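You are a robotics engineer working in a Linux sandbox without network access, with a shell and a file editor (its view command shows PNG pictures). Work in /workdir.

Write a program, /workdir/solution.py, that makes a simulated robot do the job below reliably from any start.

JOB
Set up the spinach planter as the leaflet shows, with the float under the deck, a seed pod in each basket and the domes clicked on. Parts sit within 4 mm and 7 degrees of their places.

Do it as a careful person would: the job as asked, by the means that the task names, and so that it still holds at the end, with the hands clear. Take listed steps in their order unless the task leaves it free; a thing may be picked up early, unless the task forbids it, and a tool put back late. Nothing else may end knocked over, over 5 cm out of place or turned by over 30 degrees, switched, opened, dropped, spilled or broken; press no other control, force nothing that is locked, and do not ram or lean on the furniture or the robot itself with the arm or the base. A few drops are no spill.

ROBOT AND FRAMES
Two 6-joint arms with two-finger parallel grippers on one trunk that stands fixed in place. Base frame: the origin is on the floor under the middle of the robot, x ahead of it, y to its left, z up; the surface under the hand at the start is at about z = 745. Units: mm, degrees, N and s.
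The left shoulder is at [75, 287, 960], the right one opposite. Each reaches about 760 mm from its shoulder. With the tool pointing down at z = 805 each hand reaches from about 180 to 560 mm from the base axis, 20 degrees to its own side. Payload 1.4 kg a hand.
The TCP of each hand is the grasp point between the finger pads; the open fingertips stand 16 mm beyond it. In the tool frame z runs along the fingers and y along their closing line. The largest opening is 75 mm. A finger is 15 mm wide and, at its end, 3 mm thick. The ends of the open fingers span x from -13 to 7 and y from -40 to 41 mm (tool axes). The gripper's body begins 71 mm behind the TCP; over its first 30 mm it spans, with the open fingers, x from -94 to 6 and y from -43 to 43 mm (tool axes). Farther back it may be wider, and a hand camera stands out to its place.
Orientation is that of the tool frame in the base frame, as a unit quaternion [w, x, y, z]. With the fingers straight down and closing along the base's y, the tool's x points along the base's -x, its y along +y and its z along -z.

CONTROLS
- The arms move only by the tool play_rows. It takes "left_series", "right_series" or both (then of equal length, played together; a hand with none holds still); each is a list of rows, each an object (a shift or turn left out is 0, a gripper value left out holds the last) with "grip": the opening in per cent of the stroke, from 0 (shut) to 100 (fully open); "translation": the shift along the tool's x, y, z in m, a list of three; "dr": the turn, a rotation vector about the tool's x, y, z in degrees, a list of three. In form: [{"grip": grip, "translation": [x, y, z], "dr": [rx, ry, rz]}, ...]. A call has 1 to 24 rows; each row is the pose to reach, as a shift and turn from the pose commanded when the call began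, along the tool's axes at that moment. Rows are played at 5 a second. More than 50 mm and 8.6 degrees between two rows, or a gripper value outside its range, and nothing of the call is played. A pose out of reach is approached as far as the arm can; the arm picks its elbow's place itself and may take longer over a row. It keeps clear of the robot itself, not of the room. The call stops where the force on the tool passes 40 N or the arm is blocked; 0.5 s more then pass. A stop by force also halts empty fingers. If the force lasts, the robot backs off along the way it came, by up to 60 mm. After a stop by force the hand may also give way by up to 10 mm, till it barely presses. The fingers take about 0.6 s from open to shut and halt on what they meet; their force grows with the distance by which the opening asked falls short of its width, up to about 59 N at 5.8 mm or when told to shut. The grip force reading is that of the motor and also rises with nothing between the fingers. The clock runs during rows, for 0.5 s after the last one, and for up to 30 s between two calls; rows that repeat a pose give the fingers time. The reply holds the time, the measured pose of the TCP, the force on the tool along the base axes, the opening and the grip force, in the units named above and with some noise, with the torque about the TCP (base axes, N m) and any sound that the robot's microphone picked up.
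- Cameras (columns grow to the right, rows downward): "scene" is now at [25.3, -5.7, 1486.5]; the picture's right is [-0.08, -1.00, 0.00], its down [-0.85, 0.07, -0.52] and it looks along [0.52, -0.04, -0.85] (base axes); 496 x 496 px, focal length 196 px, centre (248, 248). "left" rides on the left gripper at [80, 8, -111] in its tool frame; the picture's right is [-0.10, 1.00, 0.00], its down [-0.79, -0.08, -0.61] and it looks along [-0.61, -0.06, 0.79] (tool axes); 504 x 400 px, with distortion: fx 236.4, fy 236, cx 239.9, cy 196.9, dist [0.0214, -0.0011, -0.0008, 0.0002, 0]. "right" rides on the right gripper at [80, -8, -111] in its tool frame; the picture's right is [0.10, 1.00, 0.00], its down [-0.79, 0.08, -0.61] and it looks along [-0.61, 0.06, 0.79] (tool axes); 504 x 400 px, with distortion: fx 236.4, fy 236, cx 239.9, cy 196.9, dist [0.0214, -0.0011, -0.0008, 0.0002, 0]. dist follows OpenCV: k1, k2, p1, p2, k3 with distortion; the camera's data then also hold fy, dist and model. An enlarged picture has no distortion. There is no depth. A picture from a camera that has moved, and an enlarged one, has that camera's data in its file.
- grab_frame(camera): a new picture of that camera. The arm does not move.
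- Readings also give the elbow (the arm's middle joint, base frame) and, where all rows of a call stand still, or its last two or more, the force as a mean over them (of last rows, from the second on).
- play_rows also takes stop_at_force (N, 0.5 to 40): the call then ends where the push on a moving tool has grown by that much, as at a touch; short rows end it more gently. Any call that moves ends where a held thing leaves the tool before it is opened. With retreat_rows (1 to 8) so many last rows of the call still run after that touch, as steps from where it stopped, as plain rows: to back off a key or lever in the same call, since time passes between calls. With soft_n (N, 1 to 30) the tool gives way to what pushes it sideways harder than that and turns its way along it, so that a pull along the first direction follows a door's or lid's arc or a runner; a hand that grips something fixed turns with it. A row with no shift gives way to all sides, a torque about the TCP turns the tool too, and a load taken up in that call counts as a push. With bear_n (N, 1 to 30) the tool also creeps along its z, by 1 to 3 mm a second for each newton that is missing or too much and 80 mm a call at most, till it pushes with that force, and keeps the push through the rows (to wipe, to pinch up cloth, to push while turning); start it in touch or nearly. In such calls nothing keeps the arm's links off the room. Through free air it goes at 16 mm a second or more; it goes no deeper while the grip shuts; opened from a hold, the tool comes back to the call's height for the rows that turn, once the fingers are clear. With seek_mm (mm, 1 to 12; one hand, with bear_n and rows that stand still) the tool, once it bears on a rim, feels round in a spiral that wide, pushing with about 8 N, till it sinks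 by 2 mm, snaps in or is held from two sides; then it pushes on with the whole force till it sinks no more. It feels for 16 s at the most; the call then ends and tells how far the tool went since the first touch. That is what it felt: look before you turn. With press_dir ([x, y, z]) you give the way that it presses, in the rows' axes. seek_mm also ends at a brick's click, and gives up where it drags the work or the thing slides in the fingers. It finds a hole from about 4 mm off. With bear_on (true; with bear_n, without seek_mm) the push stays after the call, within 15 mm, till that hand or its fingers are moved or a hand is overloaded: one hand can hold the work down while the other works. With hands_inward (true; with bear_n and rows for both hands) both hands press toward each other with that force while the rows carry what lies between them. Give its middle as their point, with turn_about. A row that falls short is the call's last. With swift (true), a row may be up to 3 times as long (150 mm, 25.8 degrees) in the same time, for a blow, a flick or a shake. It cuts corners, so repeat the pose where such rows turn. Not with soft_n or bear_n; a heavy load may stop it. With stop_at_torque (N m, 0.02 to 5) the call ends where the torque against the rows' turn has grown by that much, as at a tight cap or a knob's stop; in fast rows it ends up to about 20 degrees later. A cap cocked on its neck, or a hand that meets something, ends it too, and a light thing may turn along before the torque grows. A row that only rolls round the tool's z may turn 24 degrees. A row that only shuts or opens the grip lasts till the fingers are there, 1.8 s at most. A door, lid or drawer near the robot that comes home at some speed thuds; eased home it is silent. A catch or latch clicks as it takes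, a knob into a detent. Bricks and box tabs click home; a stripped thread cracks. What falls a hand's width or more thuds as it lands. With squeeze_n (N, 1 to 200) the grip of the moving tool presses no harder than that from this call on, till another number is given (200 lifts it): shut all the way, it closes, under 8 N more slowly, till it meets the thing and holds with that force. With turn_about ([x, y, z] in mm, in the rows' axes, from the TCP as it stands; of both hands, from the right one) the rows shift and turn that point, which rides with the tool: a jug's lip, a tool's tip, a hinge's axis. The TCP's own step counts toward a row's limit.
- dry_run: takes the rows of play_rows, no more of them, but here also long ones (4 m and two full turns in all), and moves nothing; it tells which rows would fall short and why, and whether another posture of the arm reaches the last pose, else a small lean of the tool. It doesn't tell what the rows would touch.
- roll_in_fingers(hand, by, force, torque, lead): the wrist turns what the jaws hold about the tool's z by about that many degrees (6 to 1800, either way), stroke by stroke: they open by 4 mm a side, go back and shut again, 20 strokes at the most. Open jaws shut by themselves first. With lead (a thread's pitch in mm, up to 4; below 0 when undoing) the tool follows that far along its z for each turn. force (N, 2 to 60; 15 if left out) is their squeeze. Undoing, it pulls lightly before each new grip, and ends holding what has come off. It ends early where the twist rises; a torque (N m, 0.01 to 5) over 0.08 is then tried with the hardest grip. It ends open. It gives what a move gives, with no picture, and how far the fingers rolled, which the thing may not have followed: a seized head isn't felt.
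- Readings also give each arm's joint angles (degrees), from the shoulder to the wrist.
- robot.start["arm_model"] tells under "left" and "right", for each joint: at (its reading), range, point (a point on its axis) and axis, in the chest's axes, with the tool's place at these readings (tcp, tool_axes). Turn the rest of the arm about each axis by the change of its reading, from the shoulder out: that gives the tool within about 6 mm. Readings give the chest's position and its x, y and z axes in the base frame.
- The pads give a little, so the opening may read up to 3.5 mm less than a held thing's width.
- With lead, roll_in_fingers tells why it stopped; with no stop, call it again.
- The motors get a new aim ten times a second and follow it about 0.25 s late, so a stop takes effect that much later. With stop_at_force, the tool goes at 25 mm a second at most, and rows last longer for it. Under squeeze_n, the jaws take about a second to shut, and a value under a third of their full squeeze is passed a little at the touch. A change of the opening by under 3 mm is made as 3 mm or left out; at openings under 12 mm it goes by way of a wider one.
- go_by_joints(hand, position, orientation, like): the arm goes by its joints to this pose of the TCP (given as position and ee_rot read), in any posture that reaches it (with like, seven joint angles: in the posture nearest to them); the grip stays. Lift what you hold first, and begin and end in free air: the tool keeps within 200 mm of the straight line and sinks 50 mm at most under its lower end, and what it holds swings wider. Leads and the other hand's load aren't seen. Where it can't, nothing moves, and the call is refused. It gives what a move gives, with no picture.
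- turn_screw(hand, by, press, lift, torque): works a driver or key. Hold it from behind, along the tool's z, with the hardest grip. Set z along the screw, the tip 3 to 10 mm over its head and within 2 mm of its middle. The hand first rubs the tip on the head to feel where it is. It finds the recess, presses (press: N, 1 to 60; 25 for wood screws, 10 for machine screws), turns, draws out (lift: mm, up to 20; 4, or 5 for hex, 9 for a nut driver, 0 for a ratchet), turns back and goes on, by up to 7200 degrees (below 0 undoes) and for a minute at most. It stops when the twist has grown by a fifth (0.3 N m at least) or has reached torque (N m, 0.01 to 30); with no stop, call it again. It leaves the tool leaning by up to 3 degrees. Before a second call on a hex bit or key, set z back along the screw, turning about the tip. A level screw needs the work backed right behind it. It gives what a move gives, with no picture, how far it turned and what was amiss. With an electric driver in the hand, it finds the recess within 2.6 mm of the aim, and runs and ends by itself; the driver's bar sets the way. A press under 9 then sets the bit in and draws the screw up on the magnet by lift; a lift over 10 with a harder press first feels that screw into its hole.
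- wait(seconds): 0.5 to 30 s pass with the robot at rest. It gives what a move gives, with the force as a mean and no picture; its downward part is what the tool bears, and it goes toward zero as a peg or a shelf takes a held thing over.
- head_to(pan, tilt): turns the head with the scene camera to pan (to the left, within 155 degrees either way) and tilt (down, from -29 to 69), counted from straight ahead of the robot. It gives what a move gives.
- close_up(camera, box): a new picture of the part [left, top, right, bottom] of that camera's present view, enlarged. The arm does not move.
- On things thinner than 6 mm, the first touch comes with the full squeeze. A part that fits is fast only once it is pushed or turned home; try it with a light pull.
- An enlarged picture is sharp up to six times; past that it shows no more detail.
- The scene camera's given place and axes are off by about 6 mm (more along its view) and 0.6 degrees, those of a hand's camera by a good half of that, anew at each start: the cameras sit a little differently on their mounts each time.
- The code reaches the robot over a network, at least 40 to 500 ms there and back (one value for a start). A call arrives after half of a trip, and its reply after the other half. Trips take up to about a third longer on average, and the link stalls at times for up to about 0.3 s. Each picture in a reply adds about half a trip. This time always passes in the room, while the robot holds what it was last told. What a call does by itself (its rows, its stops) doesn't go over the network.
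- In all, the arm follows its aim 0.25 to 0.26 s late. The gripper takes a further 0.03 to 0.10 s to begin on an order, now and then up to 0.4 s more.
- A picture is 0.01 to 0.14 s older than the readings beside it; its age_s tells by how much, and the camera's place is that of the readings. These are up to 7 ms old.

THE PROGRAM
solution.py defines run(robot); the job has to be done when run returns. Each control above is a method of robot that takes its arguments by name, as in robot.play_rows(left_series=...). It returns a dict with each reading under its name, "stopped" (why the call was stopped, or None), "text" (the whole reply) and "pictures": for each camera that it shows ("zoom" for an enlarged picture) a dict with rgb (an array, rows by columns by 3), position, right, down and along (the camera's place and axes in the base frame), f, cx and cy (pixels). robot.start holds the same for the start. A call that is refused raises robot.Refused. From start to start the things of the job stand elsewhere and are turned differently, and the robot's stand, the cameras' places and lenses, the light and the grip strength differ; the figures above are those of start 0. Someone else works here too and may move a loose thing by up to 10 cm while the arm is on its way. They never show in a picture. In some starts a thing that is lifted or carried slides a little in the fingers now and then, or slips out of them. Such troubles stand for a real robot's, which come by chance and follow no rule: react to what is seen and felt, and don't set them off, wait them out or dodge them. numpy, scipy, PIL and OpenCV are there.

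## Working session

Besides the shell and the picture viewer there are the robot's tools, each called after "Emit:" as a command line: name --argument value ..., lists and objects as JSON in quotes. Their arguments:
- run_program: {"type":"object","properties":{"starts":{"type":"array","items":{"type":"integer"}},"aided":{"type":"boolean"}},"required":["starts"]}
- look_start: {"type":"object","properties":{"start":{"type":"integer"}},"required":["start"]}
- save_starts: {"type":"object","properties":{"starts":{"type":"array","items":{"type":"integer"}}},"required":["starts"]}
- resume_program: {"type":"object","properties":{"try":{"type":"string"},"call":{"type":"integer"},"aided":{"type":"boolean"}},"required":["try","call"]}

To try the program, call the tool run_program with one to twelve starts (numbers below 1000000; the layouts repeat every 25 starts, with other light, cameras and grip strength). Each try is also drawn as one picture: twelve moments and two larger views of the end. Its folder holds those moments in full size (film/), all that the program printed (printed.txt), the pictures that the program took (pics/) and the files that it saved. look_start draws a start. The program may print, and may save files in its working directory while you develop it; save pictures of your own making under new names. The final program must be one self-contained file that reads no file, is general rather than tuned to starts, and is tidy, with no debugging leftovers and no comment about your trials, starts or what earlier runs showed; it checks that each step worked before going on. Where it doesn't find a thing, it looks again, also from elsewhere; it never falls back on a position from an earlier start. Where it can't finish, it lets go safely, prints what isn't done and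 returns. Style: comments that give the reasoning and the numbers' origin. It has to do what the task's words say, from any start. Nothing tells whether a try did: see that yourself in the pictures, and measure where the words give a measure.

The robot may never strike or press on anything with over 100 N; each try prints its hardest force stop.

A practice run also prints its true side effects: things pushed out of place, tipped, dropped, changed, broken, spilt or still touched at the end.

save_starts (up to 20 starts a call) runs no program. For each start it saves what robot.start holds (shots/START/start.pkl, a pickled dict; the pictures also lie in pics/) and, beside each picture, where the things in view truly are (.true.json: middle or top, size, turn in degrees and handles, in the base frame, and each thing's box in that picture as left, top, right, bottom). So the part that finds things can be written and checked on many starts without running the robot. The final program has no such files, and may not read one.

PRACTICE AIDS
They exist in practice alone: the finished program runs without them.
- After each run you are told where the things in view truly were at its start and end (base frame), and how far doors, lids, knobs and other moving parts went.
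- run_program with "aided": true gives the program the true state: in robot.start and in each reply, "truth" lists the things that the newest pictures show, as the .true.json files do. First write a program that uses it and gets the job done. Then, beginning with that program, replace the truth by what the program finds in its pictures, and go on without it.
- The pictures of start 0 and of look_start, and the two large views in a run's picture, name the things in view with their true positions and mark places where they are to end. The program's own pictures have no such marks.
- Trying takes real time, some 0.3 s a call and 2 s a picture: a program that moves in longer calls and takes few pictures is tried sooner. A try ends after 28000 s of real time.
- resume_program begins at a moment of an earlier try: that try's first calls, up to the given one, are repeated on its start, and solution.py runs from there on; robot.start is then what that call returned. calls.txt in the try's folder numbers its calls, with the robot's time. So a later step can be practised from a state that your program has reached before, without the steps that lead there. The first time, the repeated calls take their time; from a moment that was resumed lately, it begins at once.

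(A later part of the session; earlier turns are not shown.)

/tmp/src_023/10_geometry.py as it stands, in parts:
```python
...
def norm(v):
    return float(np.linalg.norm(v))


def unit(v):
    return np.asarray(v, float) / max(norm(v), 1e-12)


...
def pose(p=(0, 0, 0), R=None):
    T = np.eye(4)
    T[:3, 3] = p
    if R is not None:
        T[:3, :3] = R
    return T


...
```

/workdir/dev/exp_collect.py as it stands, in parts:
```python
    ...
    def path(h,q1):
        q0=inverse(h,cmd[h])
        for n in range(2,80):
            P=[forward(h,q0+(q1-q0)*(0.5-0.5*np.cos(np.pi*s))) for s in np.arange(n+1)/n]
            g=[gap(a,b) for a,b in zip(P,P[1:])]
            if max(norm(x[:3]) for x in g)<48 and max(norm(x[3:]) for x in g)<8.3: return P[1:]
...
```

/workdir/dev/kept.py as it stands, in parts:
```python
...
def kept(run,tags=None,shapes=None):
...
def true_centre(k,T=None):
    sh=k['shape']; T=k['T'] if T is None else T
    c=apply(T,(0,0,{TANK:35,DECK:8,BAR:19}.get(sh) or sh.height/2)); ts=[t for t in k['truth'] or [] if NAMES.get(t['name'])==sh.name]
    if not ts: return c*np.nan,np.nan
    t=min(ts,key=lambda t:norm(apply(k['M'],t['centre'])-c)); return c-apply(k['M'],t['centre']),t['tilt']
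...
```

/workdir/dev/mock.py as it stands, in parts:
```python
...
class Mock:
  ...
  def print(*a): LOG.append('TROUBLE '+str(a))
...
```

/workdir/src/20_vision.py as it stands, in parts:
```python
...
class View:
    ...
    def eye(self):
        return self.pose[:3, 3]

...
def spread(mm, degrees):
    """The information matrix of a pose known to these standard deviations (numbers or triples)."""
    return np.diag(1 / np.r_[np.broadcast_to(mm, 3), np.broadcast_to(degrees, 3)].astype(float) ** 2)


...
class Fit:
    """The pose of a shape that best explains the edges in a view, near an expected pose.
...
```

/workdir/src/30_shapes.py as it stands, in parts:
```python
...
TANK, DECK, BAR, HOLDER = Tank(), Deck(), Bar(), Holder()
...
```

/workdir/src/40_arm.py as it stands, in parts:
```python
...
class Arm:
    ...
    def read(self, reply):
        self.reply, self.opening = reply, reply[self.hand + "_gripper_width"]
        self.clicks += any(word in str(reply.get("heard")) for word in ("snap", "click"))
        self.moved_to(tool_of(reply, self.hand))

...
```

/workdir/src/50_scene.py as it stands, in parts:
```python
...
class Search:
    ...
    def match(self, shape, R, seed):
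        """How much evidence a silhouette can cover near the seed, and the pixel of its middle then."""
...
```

```bash
cd /workdir && cat > /tmp/t19.py <<'EOF'
exec(open('/workdir/dev/kept.py').read())
import glob,os
R={}
for r in sorted(glob.glob('/workdir/runs/02[34]_start*')):
    run=os.path.basename(r)
    for q in kept(run,['held','seated','again'],['deck']):
        head=q['v'].eye[2]>1400
        if q['tag']=='held' and head: q['v'].fingers=[]
        f=Fit(q['v'],DECK,q['T'],spread(10,(2,2,2))); e,t=true_centre(q,f.pose); ray=unit(f.pose[:3,3]-q['v'].eye)
        if f.support>0.6 and norm(e)<10: R.setdefault((q['tag'],head),{}).setdefault(run,[]).append(np.r_[e,e@ray])
for k,v in R.items():
    v=np.array([np.mean(x,0) for x in v.values()]); print(k,len(v),v.mean(0),v.std(0))
EOF
python3 /tmp/t19.py; python3 - <<'EOF'
import re,glob,numpy as np
R={}
for f in sorted(glob.glob('/workdir/runs/02[34]_start*/out.txt')):
    for l in open(f):
        m=re.match(r'\[\d+\] (close|lower|held|bearings) .*? (\w+)@\[.*ERR \[(.*?)\]',l)
        if m:
            e=np.array(m.group(3).split(),float)
            if np.linalg.norm(e)<8: R.setdefault((m.group(1),m.group(2)),[]).append(e)
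for k,v in sorted(R.items()): print(k,len(v),np.mean(v,0).round(1),np.std(v,0).round(1))
EOF
```

```text
('again', np.False_) 14 [-0.47  0.05  0.74 -0.8 ] [0.46 0.67 0.39 0.45]
('held', np.False_) 14 [ 0.17  0.03  2.26 -1.14] [0.5  0.96 0.52 0.48]
('held', np.True_) 14 [-1.24 -0.15  2.79 -3.  ] [0.57 0.35 1.01 1.1 ]
('seated', np.True_) 14 [-0.96 -0.29  2.14 -2.29] [0.56 0.35 0.74 0.9 ]
('bearings', 'basket') 56 [ 0.3  0.1 -0.7] [0.8 1.2 1.1]
('bearings', 'dome') 53 [-0.3 -0.2 -0.3] [1.3 1.  1.8]
('bearings', 'float') 14 [-0.2  0.8  0.3] [0.9 1.7 0.9]
('bearings', 'pod') 55 [ 0.3 -0.  -1.1] [0.9 0.9 0.9]
('bearings', 'post') 25 [ 0.   0.  -0.1] [0.8 1.5 1.7]
('close', 'bar') 14 [-0.3  0.4  2.4] [1.2 2.2 1.2]
('close', 'basket') 57 [0.2 1.2 0.8] [1.  1.1 1. ]
('close', 'deck') 14 [-0.7 -0.1  0.8] [0.4 0.6 0.4]
('close', 'dome') 49 [-0.9 -0.1  0. ] [1.  1.3 0.9]
('close', 'float') 14 [-0.2 -1.1  0.7] [0.9 1.1 0.7]
('close', 'pod') 55 [0.  0.9 0.4] [1.  0.9 0.9]
('close', 'post') 24 [-0.1 -0.8 -0.2] [1.7 1.  1. ]
('held', 'bar') 68 [-1.1 -0.4  2.6] [1.1 2.1 1.1]
('held', 'basket') 56 [ 0.3 -0.1  0.3] [0.8 1.  1.2]
('held', 'deck') 144 [-0.7 -0.3  2.1] [0.7 0.6 0.8]
('held', 'dome') 59 [-0.  -0.2  0.2] [1.3 1.3 1.2]
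('held', 'float') 16 [-0.1  0.6  0.9] [0.8 1.  1.2]
('held', 'pod') 57 [ 0.2 -0.3  0.4] [0.9 0.9 0.9]
('held', 'post') 25 [0.2 0.2 0.6] [0.9 1.6 1.6]
('lower', 'bar') 15 [-1.3 -0.8  2.8] [1.  2.1 1.6]
('lower', 'basket') 57 [ 0.2 -0.  -1. ] [1.  1.2 1.2]
('lower', 'deck') 48 [-0.8 -0.3  1.7] [0.6 0.4 0.6]
('lower', 'dome') 136 [-0.5 -0.5 -0.5] [1.5 1.2 2.1]
('lower', 'float') 42 [-0.4  0.9  0.2] [1.  2.1 1.1]
('lower', 'pod') 55 [-0.   0.  -1.3] [0.8 0.9 0.9]
('lower', 'post') 74 [-0.  -0.3 -0.4] [1.2 1.3 1.3]
```

```bash
cd /workdir && ls && wc -l src/* && cat build.sh
```

```text
__pycache__
build.sh
dev
pics
resume.sh
runs
shots
solution.py
src
src_old
start0
   146 src/10_geometry.py
   307 src/20_vision.py
   308 src/30_shapes.py
   321 src/40_arm.py
   322 src/50_scene.py
   231 src/55_stock.py
   193 src/60_plan.py
   647 src/70_job.py
  2475 total
#!/bin/bash
# build.sh exp.py  -> dev build with an experiment's run(); build.sh dev -> full program with log; build.sh final
cd /workdir
case $1 in
 final) cat src/*.py | grep -v '# dev$' | sed 's/  # final$//' > solution.py;;
 dev) cat src/*.py dev/harness.py | grep -v '# final$' > solution.py;;
 *) cat src/*.py dev/harness.py "$@" | grep -v '# final$' > solution.py;;
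esac
python3 -m py_compile solution.py && wc -l solution.py; date
```

```bash
cd /workdir && cat src/10_geometry.py src/20_vision.py
```

```text
from collections import namedtuple
from copy import copy
from functools import lru_cache
from itertools import combinations, product

import cv2
import numpy as np
from scipy.linalg import eigh
from scipy.spatial import ConvexHull
from scipy.spatial.distance import cdist
from scipy.spatial.transform import Rotation

# ---------------------------------------------------------------------------
# Rigid geometry. A pose is a 4 x 4 matrix; lengths are mm, angles degrees.
# ---------------------------------------------------------------------------
X, Y, Z = np.eye(3)
HANDS = ("left", "right")
OTHER = {"left": "right", "right": "left"}
SIDE = {"left": 1.0, "right": -1.0}


def vec(*values):
    return np.array(values, float)


def norm(v):
    return float(np.linalg.norm(v))


def unit(v):
    return np.asarray(v, float) / max(norm(v), 1e-12)


def turn(rotvec):
    """Rotation matrix of a rotation vector in degrees."""
    return cv2.Rodrigues(np.radians(np.asarray(rotvec, float)))[0]


def rotvec(R):
    return Rotation.from_matrix(R[:3, :3]).as_rotvec(degrees=True)


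def angle(a, b):
    return float(np.degrees(np.arctan2(norm(np.cross(a, b)), np.dot(a, b))))


def swing(a, b):
    """The least rotation that takes direction a to direction b."""
    axis = np.cross(a, b)
    if norm(axis) < 1e-9:
        axis = np.cross(a, X if abs(a[0]) < 0.9 else Y)
    return turn(unit(axis) * angle(a, b))


def pose(p=(0, 0, 0), R=None):
    T = np.eye(4)
    T[:3, 3] = p
    if R is not None:
        T[:3, :3] = R
    return T


def inv(T):
    return pose(-T[:3, :3].T @ T[:3, 3], T[:3, :3].T)


def apply(T, points):
    return np.asarray(points, float) @ T[:3, :3].T + T[:3, 3]


def shifted(T, d):
    T = T.copy()
    T[..., :3, 3] += d
    return T


def backed(T, mm):
    """A tool pose drawn back along its fingers."""
    return shifted(T, -mm * T[..., :3, 2])


def nudged(T, step):
    """T shifted by step[:3] and turned about its own origin by step[3:], in base axes."""
    return pose(T[:3, 3] + step[:3], turn(step[3:]) @ T[:3, :3])


def gap(A, B):
    """The step that nudges pose A to pose B."""
    return np.r_[B[:3, 3] - A[:3, 3], rotvec(B[:3, :3] @ A[:3, :3].T)]


def heading(v):
    return float(np.degrees(np.arctan2(v[1], v[0])))


def tool_axes(yaw, lean=0.0):
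    """Fingers down, then leant about their closing line so that they point towards `yaw`."""
    return turn(Z * yaw) @ turn(Y * -lean) @ np.diag([-1.0, 1.0, -1.0])


# ---------------------------------------------------------------------------
# Arm kinematics, read off robot.start["arm_model"]. Both arms are described
# alike by six angles: base yaw, shoulder, elbow, wrist pitch, wrist yaw, roll.
# ---------------------------------------------------------------------------
BASE = {hand: vec(60, 300 * SIDE[hand], 960) for hand in HANDS}
SHOULDER_OUT, UPPER_ARM = 20.0, 264.0
FOREARM, FOREARM_BEND = float(np.hypot(245, 60)), float(np.degrees(np.arctan2(60, 245)))
WRIST, HAND_LENGTH, TCP_OFFSET = 74.0, 166.3, 44.0
LOWEST = vec(-140, -80, 16, -88, -88, -118)
HIGHEST = vec(140, 118, 175, 88, 88, 118)


def links(hand, q):
    """The frames after each of the six joints, and last the tool's pose."""
    frames = [pose(BASE[hand], turn(Z * q[0]))]
    for offset, spin in (((SHOULDER_OUT, 0, 0), Y * q[1]), ((0, 0, UPPER_ARM), Y * q[2]),
                         ((-60, 0, 245), Y * q[3]), ((0, 0, WRIST), X * q[4]),
                         ((0, 0, 0), Z * q[5]), ((TCP_OFFSET, 0, HAND_LENGTH), Z * 0)):
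        frames.append(frames[-1] @ pose(offset, turn(spin)))
    return frames


def forward(hand, q):
    return links(hand, q)[-1]


def inverse(hand, T):
    """The joint angles (elbow up) for one tool pose or an array of them; NaN where the arm is too short."""
    wrist = T[..., :3, 3] - TCP_OFFSET * T[..., :3, 0] - HAND_LENGTH * T[..., :3, 2] - BASE[hand]
    yaw = np.arctan2(wrist[..., 1], wrist[..., 0])
    c, s = np.cos(yaw)[..., None], np.sin(yaw)[..., None]
    ahead, aside = c * T[..., 0, :3] + s * T[..., 1, :3], c * T[..., 1, :3] - s * T[..., 0, :3]
    pitch = np.arctan2(ahead[..., 2], T[..., 2, 2]) % (2 * np.pi)
    out = np.hypot(wrist[..., 0], wrist[..., 1]) - SHOULDER_OUT - WRIST * np.sin(pitch)
    up = wrist[..., 2] - WRIST * np.cos(pitch)
    c = (out ** 2 + up ** 2 - UPPER_ARM ** 2 - FOREARM ** 2) / (2 * UPPER_ARM * FOREARM)
    bend = np.arccos(np.where(abs(c) <= 1, c, np.nan))
    shoulder = np.arctan2(out, up) - np.arctan2(FOREARM * np.sin(bend), UPPER_ARM + FOREARM * c)
    elbow = bend + np.radians(FOREARM_BEND)
    side, roll = -np.arcsin(np.clip(aside[..., 2], -1, 1)), np.arctan2(aside[..., 0], aside[..., 1])
    return np.degrees(np.stack([yaw, shoulder, elbow, pitch - shoulder - elbow, side, roll], -1))


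def tool_of(reply, hand):
    w, x, y, z = reply[hand + "_ee_rot"]
    return pose(reply[hand + "_position"], Rotation.from_quat([x, y, z, w]).as_matrix())


# ---------------------------------------------------------------------------
# Pictures, and the fitting of a known shape to the edges in them
# ---------------------------------------------------------------------------
class View:
    """One picture with its lens and the pose of its camera."""

    def __init__(self, picture):
        self.rgb = picture["rgb"]
        self.smooth = cv2.GaussianBlur(self.rgb.astype(np.float32), (0, 0), 0.6)
        self.size = vec(self.rgb.shape[1], self.rgb.shape[0])
        self.f = vec(picture["f"], picture.get("fy", picture["f"]))
        self.centre = vec(picture["cx"], picture["cy"]) - 0.5  # to OpenCV's pixel centres
        self.dist = np.asarray(picture.get("dist", np.zeros(5)), float)
        u, _, vt = np.linalg.svd(np.column_stack([picture["right"], picture["down"], picture["along"]]))
        self.given = pose(picture["position"], u @ vt)
        self.pose = self.given.copy()
        self.blockers = []  # solids that hide what lies behind them
        self.fingers = []   # solids against which no edge is trusted, before or behind

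    @property
    def eye(self):
        return self.pose[:3, 3]

    def coarse(self, point, grain):
        """The same view, shrunk if need be so that a pixel is at least `grain` mm at a point."""
        shrink = int(4 * grain * self.scale(point)) / 4
        if shrink <= 1:
            return self
        view = copy(self)
        view.size = np.round(self.size / shrink)
        view.f, view.centre = self.f * view.size / self.size, (self.centre + 0.5) * view.size / self.size - 0.5
        view.smooth = cv2.GaussianBlur(cv2.resize(self.smooth, view.size.astype(int), interpolation=cv2.INTER_AREA), (0, 0), 0.6)
        return view

    def lens(self, points):
        """Pixels of points given in the camera's own frame."""
        p = points[..., :2] / np.maximum(points[..., 2:], 1.0)
        if self.dist.any():
            k1, k2, p1, p2, _ = self.dist
            x, y = np.clip(p[..., 0], -2, 2), np.clip(p[..., 1], -2, 2)
            r2 = x * x + y * y
            s = 1 + k1 * r2 + k2 * r2 * r2
            p = np.stack([x * s + 2 * p1 * x * y + p2 * (r2 + 2 * x * x),
                          y * s + p1 * (r2 + 2 * y * y) + 2 * p2 * x * y], -1)
        return p * self.f + self.centre

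    def project(self, points):
        return self.lens(apply(inv(self.pose), points))

    def ray(self, pixel):
        p = (np.asarray(pixel, float) - self.centre) / self.f
        p = p / (1 + self.dist[0] * (p * p).sum(-1, keepdims=True))
        d = np.concatenate([p, np.ones_like(p[..., :1])], -1) @ self.pose[:3, :3].T
        return d / np.linalg.norm(d, axis=-1, keepdims=True)

    def on_plane(self, pixel, z):
        d = self.ray(pixel)
        return self.eye + d * ((z - self.eye[2]) / d[..., 2:])

    def within(self, pixels, margin=3):
        return ((pixels > margin) & (pixels < self.size - 1 - margin)).all(-1)

    def scale(self, point):
        """Pixels per mm at a point."""
        return self.f[0] / max((point - self.eye) @ self.pose[:3, 2], 20.0)

    def silhouette(self, solids, size=None, corner=0):
        """The pixels that some solids cover, in the whole picture or in a window of it."""
        mask = np.zeros((self.size if size is None else size)[::-1].astype(int), np.uint8)
        for solid in solids:
            local = apply(inv(self.pose), solid.points)
            if local[:, 2].max() > 20:
                pixels = np.clip(self.lens(local) - corner, -4000, 4000)
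                cv2.fillConvexPoly(mask, cv2.convexHull(np.round(8 * pixels).astype(np.int32)), 1, shift=3)
        return mask

    def colours(self, pixels):
        flat = pixels.reshape(len(pixels), -1, 2).astype(np.float32)
        out = cv2.remap(self.smooth, flat, None, cv2.INTER_LINEAR, borderMode=cv2.BORDER_REPLICATE)
        return out.reshape(pixels.shape[:-1] + (3,))


class Solid:
    """The convex hull of some points: used for hiding and for keeping clear."""

    def __init__(self, points, planes=None):
        self.points = np.asarray(points, float)
        self.planes = np.unique(ConvexHull(self.points).equations.round(4), axis=0) if planes is None else planes

    def at(self, T):
        normals = self.planes[:, :3] @ T[:3, :3].T
        return Solid(apply(T, self.points), np.column_stack([normals, self.planes[:, 3] - normals @ T[:3, 3]]))

    def hides(self, eye, points):
        start = self.planes[:, :3] @ eye + self.planes[:, 3]
        rate = (points - eye) @ self.planes[:, :3].T
        t = -start / np.where(abs(rate) < 1e-9, 1e-9, rate)
        enters = np.where(rate < 0, t, 0.0).max(-1)
        leaves = np.where(rate >= 0, t, 1.0).min(-1)
        return (enters < leaves) & (enters < 1 - 1.5 / np.linalg.norm(points - eye, axis=-1))


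def box(xs, ys, zs):
    return Solid(list(product(xs, ys, zs)))


class Room:
    """Solids that are to be kept clear of. What moves among them is described by balls (x, y, z, radius)."""

    def __init__(self, solids):
        self.planes = np.float32(np.vstack([solid.planes for solid in solids]))
        self.firsts = np.cumsum([0] + [len(solid.planes) for solid in solids[:-1]])

    def gaps(self, balls):
        """For each solid, its distance from the nearest ball."""
        heights = self.planes[:, :3] @ np.float32(balls[:, :3].T) + self.planes[:, 3:]
        return (np.maximum.reduceat(heights, self.firsts) - balls[:, 3]).min(1)


# A tone is a mix of log colours, so that the strength of the light drops out of a step in it.
# It is higher on the part's side of an edge than on the other side.
WHITE = vec(-0.5, 0.0, 1.5)   # white plastic has the blue that wood, deck and shadow lack
GREEN = vec(-2.0, 3.0, -1.0)
RED = vec(1.5, -1.5, 0.0)
DARK = vec(-1.0, -0.3, 0.3)
PALE = vec(-2.5, 1.5, 1.0)    # a clear dome or steel, against the orange of the wood
RIM = vec(-1.5, 2.0, 0.5)     # the cut edge of a dome, which catches the light, against wood
CUT = vec(-1.0, 2.5, 2.5)     # the same against anything
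ANY = vec(0, 0, 0)            # an edge whose brighter side is not known


def logs(rgb):
    return np.log(rgb + 12.0)


def strength(tones, inner, outer):
    """How well steps from one colour to another suit their edges' tones."""
    step, tones = logs(inner) - logs(outer), tones[:, None]
    return np.where(tones.any(-1), (step * tones).sum(-1), np.abs(step).mean(-1))


def edges(points, tangents, outward, tone, weight=1.0):
    """Edge samples as rows of: point, tangent, direction away from the part, tone, weight."""
    columns = [np.broadcast_to(c, (len(points), 3)) for c in (points, tangents, outward, tone)]
    return np.column_stack(columns + [np.full(len(points), weight)])


def line(a, b, outward, tone, step=6.0, weight=1.0):
    a, b = vec(*a), vec(*b)
    n = max(int(norm(b - a) / step), 2)
    return edges(a + (b - a) * ((np.arange(n) + 0.5) / n)[:, None], unit(b - a), outward, tone, weight)


def circle(centre, radius, tone, side=1.0, n=24, weight=1.0):
    """A level circle; side is 1 where the part lies inside it and -1 for a hole."""
    a = np.linspace(0, 2 * np.pi, n, endpoint=False)
    out = np.column_stack([np.cos(a), np.sin(a), 0 * a])
    return edges(vec(*centre) + radius * out, np.cross(Z, out), side * out, tone, weight)


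def rectangle(half_x, half_y, z, tone, side=1.0, trim=2.0):
    """Four level lines; the short ones are sampled more densely so that they count enough."""
    rows = []
    for s in (-1, 1):
        rows.append(line((s * half_x, trim - half_y, z), (s * half_x, half_y - trim, z), s * side * X, tone, 8))
        rows.append(line((trim - half_x, s * half_y, z), (half_x - trim, s * half_y, z), s * side * Y, tone, 4))
    return np.vstack(rows)


class Trace:
    """The edges of a shape at pose T that a view can show."""

    def __init__(self, view, shape, T):
        rows = shape.outline(apply(inv(T), view.eye))
        world = apply(T, rows[:, :3])
        local = apply(inv(view.pose), world)
        keep = view.within(view.lens(local)) & (local[:, 2] > 20)
        for solid in view.blockers:
            keep &= ~solid.hides(view.eye, world)
        for solid in view.fingers:
            keep &= ~solid.hides(view.eye, 3 * world - 2 * view.eye)
        rows, local = rows[keep], local[keep]
        R = view.pose[:3, :3].T @ T[:3, :3]
        self.view, self.points, self.tones, self.weights = view, rows[:, :3], rows[:, 9:12], rows[:, 12]
        self.pixels = view.lens(local)
        along = view.lens(local + 0.5 * rows[:, 3:6] @ R.T) - self.pixels
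        along /= np.maximum(np.linalg.norm(along, axis=1, keepdims=True), 1e-9)
        across = np.column_stack([-along[:, 1], along[:, 0]])
        out = view.lens(local + 0.5 * rows[:, 6:9] @ R.T) - self.pixels
        self.along, self.normals = along, across * np.sign((across * out).sum(1, keepdims=True) + 1e-12)

    def score(self, shifts, width=1.5):
        """The edges' mean contrast (-1 to 1) when the trace is moved by each of these pixel shifts."""
        at = self.pixels[:, None] + shifts
        off = width * self.normals[:, None]
        s = np.tanh(strength(self.tones, self.view.colours(at - off), self.view.colours(at + off)) / 0.4)
        return (self.weights @ (s * self.view.within(at, 1))) / max(self.weights.sum(), 1e-9)

    def search(self, reach):
        """For each edge sample, the offset to the best step along its normal and whether there is one."""
        s = np.arange(-reach - 2.5, reach + 2.6, 0.5)
        at = self.pixels[:, None] + s[:, None] * self.normals[:, None]
        rgb = sum(self.view.colours(at + k * self.along[:, None]) for k in (-1.0, 0.0, 1.0)) / 3
        inner, outer, s = rgb[:, :-5], rgb[:, 5:], (s[:-5] + s[5:]) / 2
        steps = strength(self.tones, inner, outer)
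        peak = np.zeros_like(steps, bool)
        peak[:, 2:-2] = (steps[:, 2:-2] >= steps[:, 1:-3]) & (steps[:, 2:-2] > steps[:, 3:-1])
        merit = peak * np.sqrt(np.maximum(steps, 0)) * np.exp(-0.5 * (s / (reach + 1)) ** 2)
        best = np.clip(merit.argmax(1), 2, len(s) - 3)
        i = np.arange(len(best))
        # The log tone picks the step; the plain colours place it, as blur mixes them evenly.
        change = ((inner - outer) * (inner - outer)[i, best][:, None]).sum(-1)
        near = best[:, None] + np.arange(-1, 2)
        top = near[i, change[i[:, None], near].argmax(1)]
        a, b, c = change[i, top - 1], change[i, top], change[i, top + 1]
        offset = s[top] + 0.5 * np.clip(0.5 * (c - a) / np.maximum(2 * b - a - c, 1e-6), -1, 1)
        return offset, (merit[i, best] > 0) & (steps[i, best] > 0.07)


def spread(mm, degrees):
    """The information matrix of a pose known to these standard deviations (numbers or triples)."""
    return np.diag(1 / np.r_[np.broadcast_to(mm, 3), np.broadcast_to(degrees, 3)].astype(float) ** 2)


def spread_about(pivot, T, mm, degrees):
    """The same for pose T, where the deviations are those of the frame `pivot` along its own axes."""
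    A = np.kron(np.eye(2), pivot[:3, :3].T)
    A[:3, 3:] = pivot[:3, :3].T @ np.radians(np.cross(np.eye(3), pivot[:3, 3] - T[:3, 3])).T
    return A.T @ spread(mm, degrees) @ A


class Fit:
    """The pose of a shape that best explains the edges in a view, near an expected pose.

    prior is the information matrix of `expected`. After the fit, `seen` is the information that
    the picture alone gave, `count` how many of the `samples` of edges in view were found, `support`
    their share, `weakest` that share for the worst direction (a long part that was moved lengthwise
    keeps its long edges), and `surprise` the squared distance from what was expected, in deviations.
    """

    def __init__(self, view, shape, expected, prior, start=None, reaches=(6, 4, 2.5, 2)):
        self.pose = T = expected if start is None else start
        view = view.coarse(T[:3, 3], shape.grain)
        self.expected, self.prior, self.seen = expected, prior, np.zeros((6, 6))
        self.samples = self.count = self.support = self.weakest = self.surprise = 0
        # A seventh unknown widens the whole outline, as glare or an error of 0.1 mm in a size would.
        held = np.pad(prior, (0, 1))
        held[6, 6] = 1 / (0.3 ** 2 + (0.1 * view.scale(T[:3, 3])) ** 2)
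        for reach in reaches:
            trace = Trace(view, shape, T)
            if len(trace.points) < 6:
                return
            offset, found = trace.search(reach)
            arm = trace.points @ T[:3, :3].T
            J = ((view.project(T[:3, 3] + arm + 0.05 * np.eye(3)[:, None]) - trace.pixels) * trace.normals).sum(-1).T / 0.05
            J = np.column_stack([J, np.radians(np.cross(arm, J)), np.ones(len(J))])
            # Neighbouring samples err alike, so they count as 40 independent ones at most.
            weight = found * trace.weights * min(1.0, 40 / max(found @ trace.weights, 1)) / (0.3 + 0.1 * reach) ** 2
            step, pull = np.zeros(7), np.r_[gap(T, expected), 0]
            for width in (reach, reach / 2, reach / 3, reach / 3):
                w = weight / (1 + ((offset - J @ step) / width) ** 2) ** 2
                H = J.T @ (J * w[:, None])
                step = np.linalg.solve(H + held, J.T @ (w * offset) + held @ pull)
            T = nudged(T, step[:6])
        good = found & (abs(offset - J @ step) < 1.0)
        self.pose, self.count, self.support = T, int(good.sum()), float(trace.weights @ good / trace.weights.sum())
        self.samples, self.seen = len(good), H[:6, :6] - np.outer(H[6, :6], H[6, :6]) / (H + held)[6, 6]
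        self.surprise = float((step - pull) @ held @ (step - pull))
        some, every = (J.T @ (J * w[:, None]) + held for w in (good * trace.weights, trace.weights))
        self.weakest = min(float(eigh(some, every, eigvals_only=True)[0]), self.support)

    def with_doubt(self, before, error):
        """The pose and its covariance, if the expected pose has the covariance `before` and what the
        picture tells has a further error of this covariance."""
        share = np.linalg.inv(np.eye(6) + self.seen @ error)
        doubt = np.linalg.inv(np.linalg.inv(before) + share @ self.seen)
        return nudged(self.expected, doubt @ share @ (self.prior + self.seen) @ gap(self.expected, self.pose)), doubt


def depth_doubt(view, point, share=0.008):
    """The covariance of a pose's distance from the eye: that is judged from size, to about 0.8 per cent."""
    ray = np.r_[share * (point - view.eye), 0, 0, 0]
    return np.outer(ray, ray)


def slide(view, shape, T, radius, step=1.5):
    """T moved across the view to where its outline has the most contrast, and that contrast."""
    trace = Trace(view, shape, T)
    if len(trace.points) < 6:
        return T, 0.0
    k = np.arange(-int(radius / step), int(radius / step) + 1) * step
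    shifts = np.array([(u, v) for u in k for v in k if np.hypot(u, v) <= radius])
    score = trace.score(shifts, max(1.5, step))
    best = (score - 0.05 * ((shifts / radius) ** 2).sum(1)).argmax()
    middle = trace.pixels.mean(0)
    R = swing(view.ray(middle), view.ray(middle + shifts[best]))
    return pose(view.eye + R @ (T[:3, 3] - view.eye), R @ T[:3, :3]), float(score[best])


def scan(view, shape, T, shifts):
    """The contrast of a shape's outline when it is moved from T by each of these 3-D shifts."""
    rows = shape.outline(apply(inv(T), view.eye))
    inner, outer = (view.project(apply(T, rows[:, :3] + side * rows[:, 6:9])[:, None] + shifts) for side in (-2.5, 2.5))
    steps = strength(rows[:, 9:12], view.colours(inner), view.colours(outer))
    return (np.tanh(steps / 0.2) * view.within(outer)).mean(0)
```

```bash
cd /workdir && cat src/30_shapes.py
```

```text
# ---------------------------------------------------------------------------
# The parts. Sizes were measured in enlarged pictures. Each part's frame has its origin in the
# middle of its underside and z up as it ends; the long parts run along y, the float's end at -y.
# ---------------------------------------------------------------------------
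BENCH_Z, BOARD_Z = 745.0, 757.0  # the bench, and the 12 mm board on which the kit is laid out
BOARD_HALF = vec(160, 380)
TANK_HEIGHT, SOCKET_Y, FLOAT_Y = 70.0, 164.5, -115.0
HOLES_Y = (107.5, 51.3, -5.0, -61.3)
DECK_THICKNESS = 16.0
# Where the parts' undersides end, above the tank's.
FLOOR_Z, LEDGE_Z, BASKET_Z, POD_Z, DOME_Z, POST_Z, BAR_Z = 4.0, 62.0, 38.0, 42.0, 87.0, 20.0, 196.0
PAD = vec(-2, 0, 8)  # the middle of the fingertips' faces in the tool frame, 9 mm from their ends
TIP = vec(4, 0, 17)  # their corner that touches when they lean

# A way to hold a part: the tool's pose in the part's frame, the width between the fingers, and
# how much worse it is than the best way.
Grasp = namedtuple("Grasp", "pose width cost")


def grasp_at(point, R, width, cost, pad=PAD):
    return Grasp(pose(point - R @ pad, R), width, cost)


def facing(rows, eye):
    """Which edge samples have their outward side turned to the eye."""
    return ((eye - rows[:, :3]) * rows[:, 6:9]).sum(1) > 0


def cone(profile, y=0.0):
    return Solid(np.vstack([circle((0, y, z), r, ANY, n=12)[:, :3] for r, z in profile]))


def grid_of_balls(xs, ys, zs, radius):
    return np.array([(x, y, z, radius) for x in xs for y in ys for z in zs], float)


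def long_grasps(middle, raised, width, thickness):
    """Grasps across a long part, `raised` above its middle. Far off, the hand has to roll about the
    part's length to reach it; the part then stays level, held by two opposite edges."""
    grasps = []
    for yaw, lean, y, roll in product((-90, 90), range(-35, 41, 5), (0, -25, 25), (0, 7, 13, 19, 25)):
        R = turn(Y * -roll)
        grasps.append(grasp_at(middle + R @ vec(0, y, raised), R @ tool_axes(yaw, lean),
                               width * R[0, 0] + thickness * R[2, 0], abs(lean) / 30 + abs(y) / 20 + roll / 4))
    return grasps


class Shape:
    grain = 0.6  # mm: finer detail, such as a bevel, is not in the outlines
    grasps_within = []


class Tank(Shape):
    name, middle = "tank", vec(0, 0, 35)
    solids = [box((-42, 42), (-152, 152), (0, 69.5))] + [cone([(12, 0), (12, 69.5)], y) for y in (-SOCKET_Y, SOCKET_Y)]
    walls = solids[1:] + [box(xs, ys, (0, 69.5)) for s in (-1, 1) for xs, ys in
                          (((s * 30, s * 42), (-152, 152)), ((-42, 42), (s * 142, s * 152)))]

    def outline(self, eye):
        rows = [rectangle(42, 152, TANK_HEIGHT, WHITE), rectangle(30, 142.4, TANK_HEIGHT, WHITE, -1)]
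        for s in (-1, 1):
            rim = circle((0, s * SOCKET_Y, TANK_HEIGHT), 12.5, WHITE, n=20)
            rows += [rim[abs(rim[:, 1]) > 156], circle((0, s * SOCKET_Y, TANK_HEIGHT), 8.5, WHITE, -1, n=16)]
            if s * eye[0] > 52:
                rows.append(line((s * 42, -148, 0), (s * 42, 148, 0), -Z, WHITE, 10))
        return np.vstack(rows)


class Deck(Shape):
    name, mass, squeeze, middle, spins = "deck", 0.10, 200, vec(0, 0, 8), (0,)
    height, ends = DECK_THICKNESS, np.array(list(product((-28, 28), (-141, 141), (0,))), float)
    solids = [box((-28.5, 28.5), (-141, 141), (0, 15.5))]
    balls = grid_of_balls((-20.5, 0, 20.5), np.linspace(-133, 133, 22), (8,), 8)
    # The fingertips go 8 mm into two holes and pinch the web between them, so that they are clear of
    # the tank's rim. Failing that, they take the upper half of its sides.
    grasps_within = [grasp_at(vec(0, (a + b) / 2, 16), tool_axes(0, lean), 21.5, abs(lean - 20) / 5, vec(-3, 0, 9))
                     for a, b in zip(HOLES_Y[1:], HOLES_Y[2:]) for lean in (10, 15, 20, 25, 30)]
    grasps = [grasp._replace(cost=grasp.cost + 15) for grasp in long_grasps(middle, 8, 57, 16)]

    def outline(self, eye):
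        top = rectangle(28.7, 141, DECK_THICKNESS, GREEN)
        rows = [top[~facing(top, eye)]]
        for s in (-1, 1):
            if s * eye[0] > 28.5:
                rows.append(line((s * 28.7, -139, 0), (s * 28.7, 139, 0), -Z, GREEN, 8))
            if s * eye[1] > 141:
                rows.append(line((-26, s * 141, 0), (26, s * 141, 0), -Z, GREEN, 4))
        # A hole's far wall is green too, but darker: so brightness counts as well there.
        rows += [circle((0, y, DECK_THICKNESS), 17.5, GREEN / 2 + 0.6, -1) for y in HOLES_Y]
        return np.vstack(rows + [circle((0, FLOAT_Y, DECK_THICKNESS), 6.5, GREEN / 2 + 0.6, -1, n=12)])


class Bar(Shape):
    name, mass, squeeze, middle, spins = "light bar", 0.15, 200, vec(0, 0, 31), (0,)
    height, ends = 38.0, np.array([SOCKET_Y * Y, -SOCKET_Y * Y])
    solids = [box((-24, 24), (-180, 180), (24, 38))] + [cone([(12, 0), (12, 24)], y) for y in (-SOCKET_Y, SOCKET_Y)]
    balls = np.vstack([grid_of_balls((-17, 0, 17), np.linspace(-173, 173, 30), (31,), 7),
                       grid_of_balls((0,), (-SOCKET_Y, SOCKET_Y), (12,), 12)])
    grasps = long_grasps(middle, -3, 48, 14)

    def outline(self, eye):
        """The green stripe, and the silhouette of the body: a box with its edges rounded by 5 mm."""
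        rows = [rectangle(3, 141, 38, GREEN, trim=1)[:None if eye[2] > 60 else 0]]
        half, eye = vec(19, 175.6, 2), eye - self.middle
        for along, (i, j) in enumerate(((1, 2), (2, 0), (0, 1))):
            for a, b in ((-1, -1), (-1, 1), (1, -1), (1, 1)):
                if (a * eye[i] > half[i] + 5) != (b * eye[j] > half[j] + 5):
                    at = (a * np.eye(3)[i] + b * np.eye(3)[j]) * half
                    end = half * np.eye(3)[along]
                    out = unit(np.cross(end, at - eye))
                    out *= np.sign(out @ (at / half))
                    at = at + 5 * out + self.middle
                    rows.append(line(at - end, at + end, out, WHITE, 8 if along == 1 else 4))
        return np.vstack(rows)


class Holder(Shape):
    """The wooden block in which the posts come."""
    name, middle, holes = "holder", vec(0, 0, 20), (pose((0, -37, 0)), pose((0, 37, 0)))
    solids = [box((-20, 20), (-65, 65), (0, 39.5))]

    def outline(self, eye):
        top = rectangle(20, 65, 40, ANY)
        foot = top[facing(top, eye)]
        foot[:, 2], foot[:, 6:9] = 0, -Z
        return np.vstack([top, foot])


class Rim(Shape):
    """The cut edge of a dome. It shows as a bright ring unless it stands flat on the wood, and tells
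    the dome's tilt much better than the clear wall does. Fingers pinch it by 5.5 per cent."""
    grain = 0.5

    def __init__(self, pinched=np.zeros(2)):
        self.inner, self.outer = circle(1.7 * Z, 20.4, CUT, -1, n=36), circle(1.7 * Z, 22.4, CUT, n=36)
        for rows in (self.inner, self.outer):
            rows[:, :2] -= 0.055 * np.outer(rows[:, :2] @ pinched, pinched)

    def outline(self, eye):
        return np.vstack([self.inner, self.outer[facing(self.outer, eye) | (eye[2] < 0)]])


class Cap(Shape):
    """The flat of a post's top, which is grey against the wood while its sides mirror that."""
    grain = 2.2  # at the post's foot, which is nearly three times as far from the hand camera

    def outline(self, eye):
        return circle(POST.height * Z, 6, PALE, n=24 * (angle(eye - POST.height * Z, Z) < 60))


class Lathe(Shape):
    """A round part: a profile of (radius, height) from the bottom up, and the tone of each stretch.

    hulls are profiles of convex pieces that enclose it. holds lists where on its axis the fingers
    may take it, as (height, width, cost). rings are circles on an end face, seen from that end only.
    """
    mass, spins, ends = 0.0, range(0, 360, 15), np.zeros((1, 3))

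    def __init__(self, name, profile, tones, hulls, holds, centre, squeeze, rings=()):
        self.name, self.rings, self.squeeze, self.middle = name, rings, squeeze, centre * Z
        self.r, self.z = np.array(profile, float).T
        self.tones = np.broadcast_to(tones, (len(profile) - 1, 3))
        self.height, self.radius = self.z[-1], self.r.max()
        self.solids = [cone(hull) for hull in hulls]
        levels = np.union1d(self.z, np.arange(0, self.height, 5))
        self.skin = np.vstack([circle((0, 0, z), np.interp(z, self.z, self.r), ANY, n=24)[:, :3] for z in levels])
        self.balls = np.vstack([self.ring_of_balls(z) for z in np.linspace(4, self.height - 4, int(self.height / 7))])
        self.grasps = [grasp_at(height * Z, tool_axes(0, lean), width, cost + (pad - 8) / 3, PAD + (pad - 8) * Z)
                       for height, width, cost in holds for lean in range(-180, 180, 10) for pad in (8, 11)]
        self.circles = [np.vstack([circle((0, 0, z), r, self.tones[min(i, len(self.tones) - 1)],
                                          n=max(12, int(2.4 * r))) for i, (r, z) in enumerate(profile)])]

    def ring_of_balls(self, z):
        r = np.interp(z, self.z, self.r)
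        centres = circle((0, 0, z), r - 6, ANY, n=8)[:, :3] if r > 9 else [z * Z]
        return np.column_stack([centres, np.full(len(centres), 6 if r > 9 else r)])

    def outline(self, eye):
        """The silhouette: of the profile's circles and of the lines where the sight grazes its cones."""
        rows, far, towards = list(self.circles), max(np.hypot(eye[0], eye[1]), 1e-6), np.arctan2(eye[1], eye[0])
        for r0, z0, r1, z1, tone in zip(self.r, self.z, self.r[1:], self.z[1:], self.tones):
            slope = (r1 - r0) / max(z1 - z0, 1e-6)
            c = (r0 + slope * (eye[2] - z0)) / far
            if z1 - z0 > 3 and abs(c) < 1:
                for a in (towards - np.arccos(c), towards + np.arccos(c)):
                    out = vec(np.cos(a), np.sin(a), 0)
                    rows.append(line(r0 * out + z0 * Z, r1 * out + z1 * Z, out, tone, max(2.5, (z1 - z0) / 24)))
        rows = np.vstack(rows)
        across = np.cross(rows[:, :3] - eye, rows[:, 3:6])
        across *= 0.25 / np.maximum(np.linalg.norm(across, axis=1, keepdims=True), 1e-9)
        ahead, behind = self.covers(eye, rows[:, :3] + across), self.covers(eye, rows[:, :3] - across)
        rows[:, 6:9] = np.where(ahead[:, None], -across, across) * 4
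        rows, rings = rows[ahead != behind], []
        for z, radius, tone, side, up in self.rings:
            if (eye[2] - z) * up > 0.4 * far:
                rings.append(circle((0, 0, z), radius, tone, side, n=max(8, int(1.6 * radius)), weight=0.7))
                rows = rows[(abs(np.hypot(rows[:, 0], rows[:, 1]) - radius) > 2) | (abs(rows[:, 2] - z) > 14)]
        return np.vstack([rows] + rings)

    def covers(self, eye, points):
        """Which of the sight lines through these points pass through the part."""
        d = points - eye
        d[:, 2] = np.where(abs(d[:, 2]) < 1e-3, 1e-3, d[:, 2])
        rate = d[:, :2] / d[:, 2:]
        foot = eye[:2] - rate * eye[2]
        slope = np.diff(self.r) / np.maximum(np.diff(self.z), 1e-6)
        r0 = self.r[:-1] - slope * self.z[:-1]
        # Along a sight line, (distance from the axis)^2 - radius^2 is a parabola in the height.
        a = (rate ** 2).sum(1, keepdims=True) - slope ** 2
        b = (rate * foot).sum(1, keepdims=True) - slope * r0
        c = (foot ** 2).sum(1, keepdims=True) - r0 ** 2
        lowest = np.clip(-b / np.where(abs(a) < 1e-12, 1e-12, a), self.z[:-1], self.z[1:])
        return np.any([(a * z + 2 * b) * z + c < 0 for z in (lowest, self.z[:-1], self.z[1:])], axis=(0, 2))


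class Group(Shape):
    """Shapes that are fixed to each other, each with its pose in the group's frame, and solids that hide them."""

    def __init__(self, members, hiding=()):
        self.members = members
        self.pieces = [placed(shape, T) for shape, T in members] + [list(hiding)]

    def outline(self, eye):
        out = []
        for i, (shape, T) in enumerate(self.members):
            rows = shape.outline(apply(inv(T), eye)).copy()
            rows[:, :3] = apply(T, rows[:, :3])
            rows[:, 3:6], rows[:, 6:9] = rows[:, 3:6] @ T[:3, :3].T, rows[:, 6:9] @ T[:3, :3].T
            for solid in sum(self.pieces[:i] + self.pieces[i + 1:], []):
                rows = rows[~solid.hides(eye, rows[:, :3])]
            out.append(rows)
        return np.vstack(out)


def placed(shape, T):
    return [solid.at(T) for solid in shape.solids]


class Thing:
    def __init__(self, shape, T):
        self.shape, self.pose, self.solids, self.middle = shape, T, placed(shape, T), apply(T, shape.middle)

    @property
    def points(self):
        return np.vstack([solid.points for solid in self.solids])


TANK, DECK, BAR, HOLDER = Tank(), Deck(), Bar(), Holder()
BASKET = Lathe("basket", [(11.7, 0), (17.2, 39.9), (22, 40), (22, 49.3), (18.2, 49.4), (18.2, 55)], DARK,
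               hulls=[[(11.7, 0), (17.2, 40)], [(22, 40), (22, 49.3), (18.2, 55)]],
               holds=[(47, 44, 0)], centre=36, squeeze=30, rings=[(55, 15.5, vec(0.6, 0.6, 0.6), -1, 1)])
POD = Lathe("pod", [(8.2, 0), (9, 3), (12.9, 40.5), (12.9, 62)], DARK,
            hulls=[[(9, 0), (13, 39), (13, 62)]], holds=[(54, 26, 0), (44, 26, 2), (28, 24, 4)], centre=35, squeeze=20,
            rings=[(61.3, 2, vec(0.5, 0.5, 0), 1, 1)])
DOME = Lathe("dome", [(20.3, 0), (21.2, 17), (21, 23.5), (18.3, 29.5), (7, 33.5)], PALE,
             hulls=[[(22, 0), (22, 23), (18.3, 29.5), (7, 34)]], holds=[(17, 44, 0), (13, 44, 1), (9, 44, 2)],
             centre=16, squeeze=30, rings=[(0, 19.6, RIM, -1, -1), (0, 22.7, RIM, 1, -1)])
DOME.grain = 1.4  # its clear wall shows as two outlines, 1.7 mm apart, which have to merge
FLOAT = Lathe("float", [(12, 0), (15, 3), (15, 22), (12, 25), (4.5, 25.1), (4.5, 90.5), (3, 94)],
              [WHITE] * 4 + [RED] * 2, hulls=[[(15, 0), (15, 25)], [(4.5, 25), (4.5, 94)]],
              holds=[(76, 9, 0), (13, 30, 2)], centre=22, squeeze=30)
POST = Lathe("post", [(7, 0), (7, 200)], ANY, hulls=[[(7, 0), (7, 200)]],
             holds=[(115, 14, 0), (145, 14, 1), (180, 14, 2)], centre=100, squeeze=200)
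# With the fingers leaning by about 34 degrees, a post's top stands right before the hand camera.
POST.grasps = [g._replace(cost=g.cost + 2 * max(0, 1 - norm(g.pose[:3, 2] - tool_axes(0, 34)[:, 2]) / np.radians(14))) for g in POST.grasps]

# ---------------------------------------------------------------------------
# The hand, in the tool frame, as measured in side views. A finger is a triangle that tapers
# from 102 x 25 mm at the body to 11 x 3 mm at its end.
# ---------------------------------------------------------------------------
FINGER_Z = (-62, -50, -40, -22, -10, 17)
FINGER_BACK, FINGER_THICKNESS = (-96, -80, -61, -41, -30, -5), (25, 21, 18, 12, 8, 3)


def finger_balls():
    balls, z = [], 15.0
    while z > -66:
        back, half = np.interp(z, FINGER_Z, FINGER_BACK), np.interp(z, FINGER_Z, FINGER_THICKNESS) / 2
        r = max(half, 2.0)
        balls += [(x, r, z, r) for x in np.linspace(back + r, 6 - r, int((6 - back) / max(1.8 * r, 5)) + 1)]
        z -= max(1.5 * r, 4.5)
    return np.array(balls)


FINGER = finger_balls()
PALM = np.vstack([grid_of_balls((-82, -57, -31, -7), (-33, -11, 11, 33), (-80,), 16),  # the fingers' rails
                  grid_of_balls((-44,), (0,), (-115, -140, -165), 33), [(-88, 0, -102, 17)],  # the motors
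                  grid_of_balls(range(0, 75, 12), (0,), (-122,), 12), [(88, 0, -120, 21)]])  # camera and stalk
HAND_BACK = [box((-104, -8), (-36, 36), (-200, -100)), box((-8, 108), (-24, 24), (-142, -100))]


@lru_cache
def hand_balls(opening):
    finger = FINGER + (0, opening / 2, 0, 0)
    return np.vstack([finger, finger * (1, -1, 1, 1), PALM])


def hand_solids(opening):
    """The fingers and the palm, a little too large, for what they hide."""
    fingers = [Solid([(x, s * (opening / 2 + y), z + 1) for z, back, thick in zip(FINGER_Z, FINGER_BACK, FINGER_THICKNESS)
                      for x in (back - 1, 7.5) for y in (-1.2, thick + 1.5)]) for s in (-1, 1)]
    return fingers + [box((-96, 9), (-65, 65), (-100, -60))]


def balls_at(T, balls):
    return np.column_stack([apply(T, balls[:, :3]), balls[:, 3]])
```

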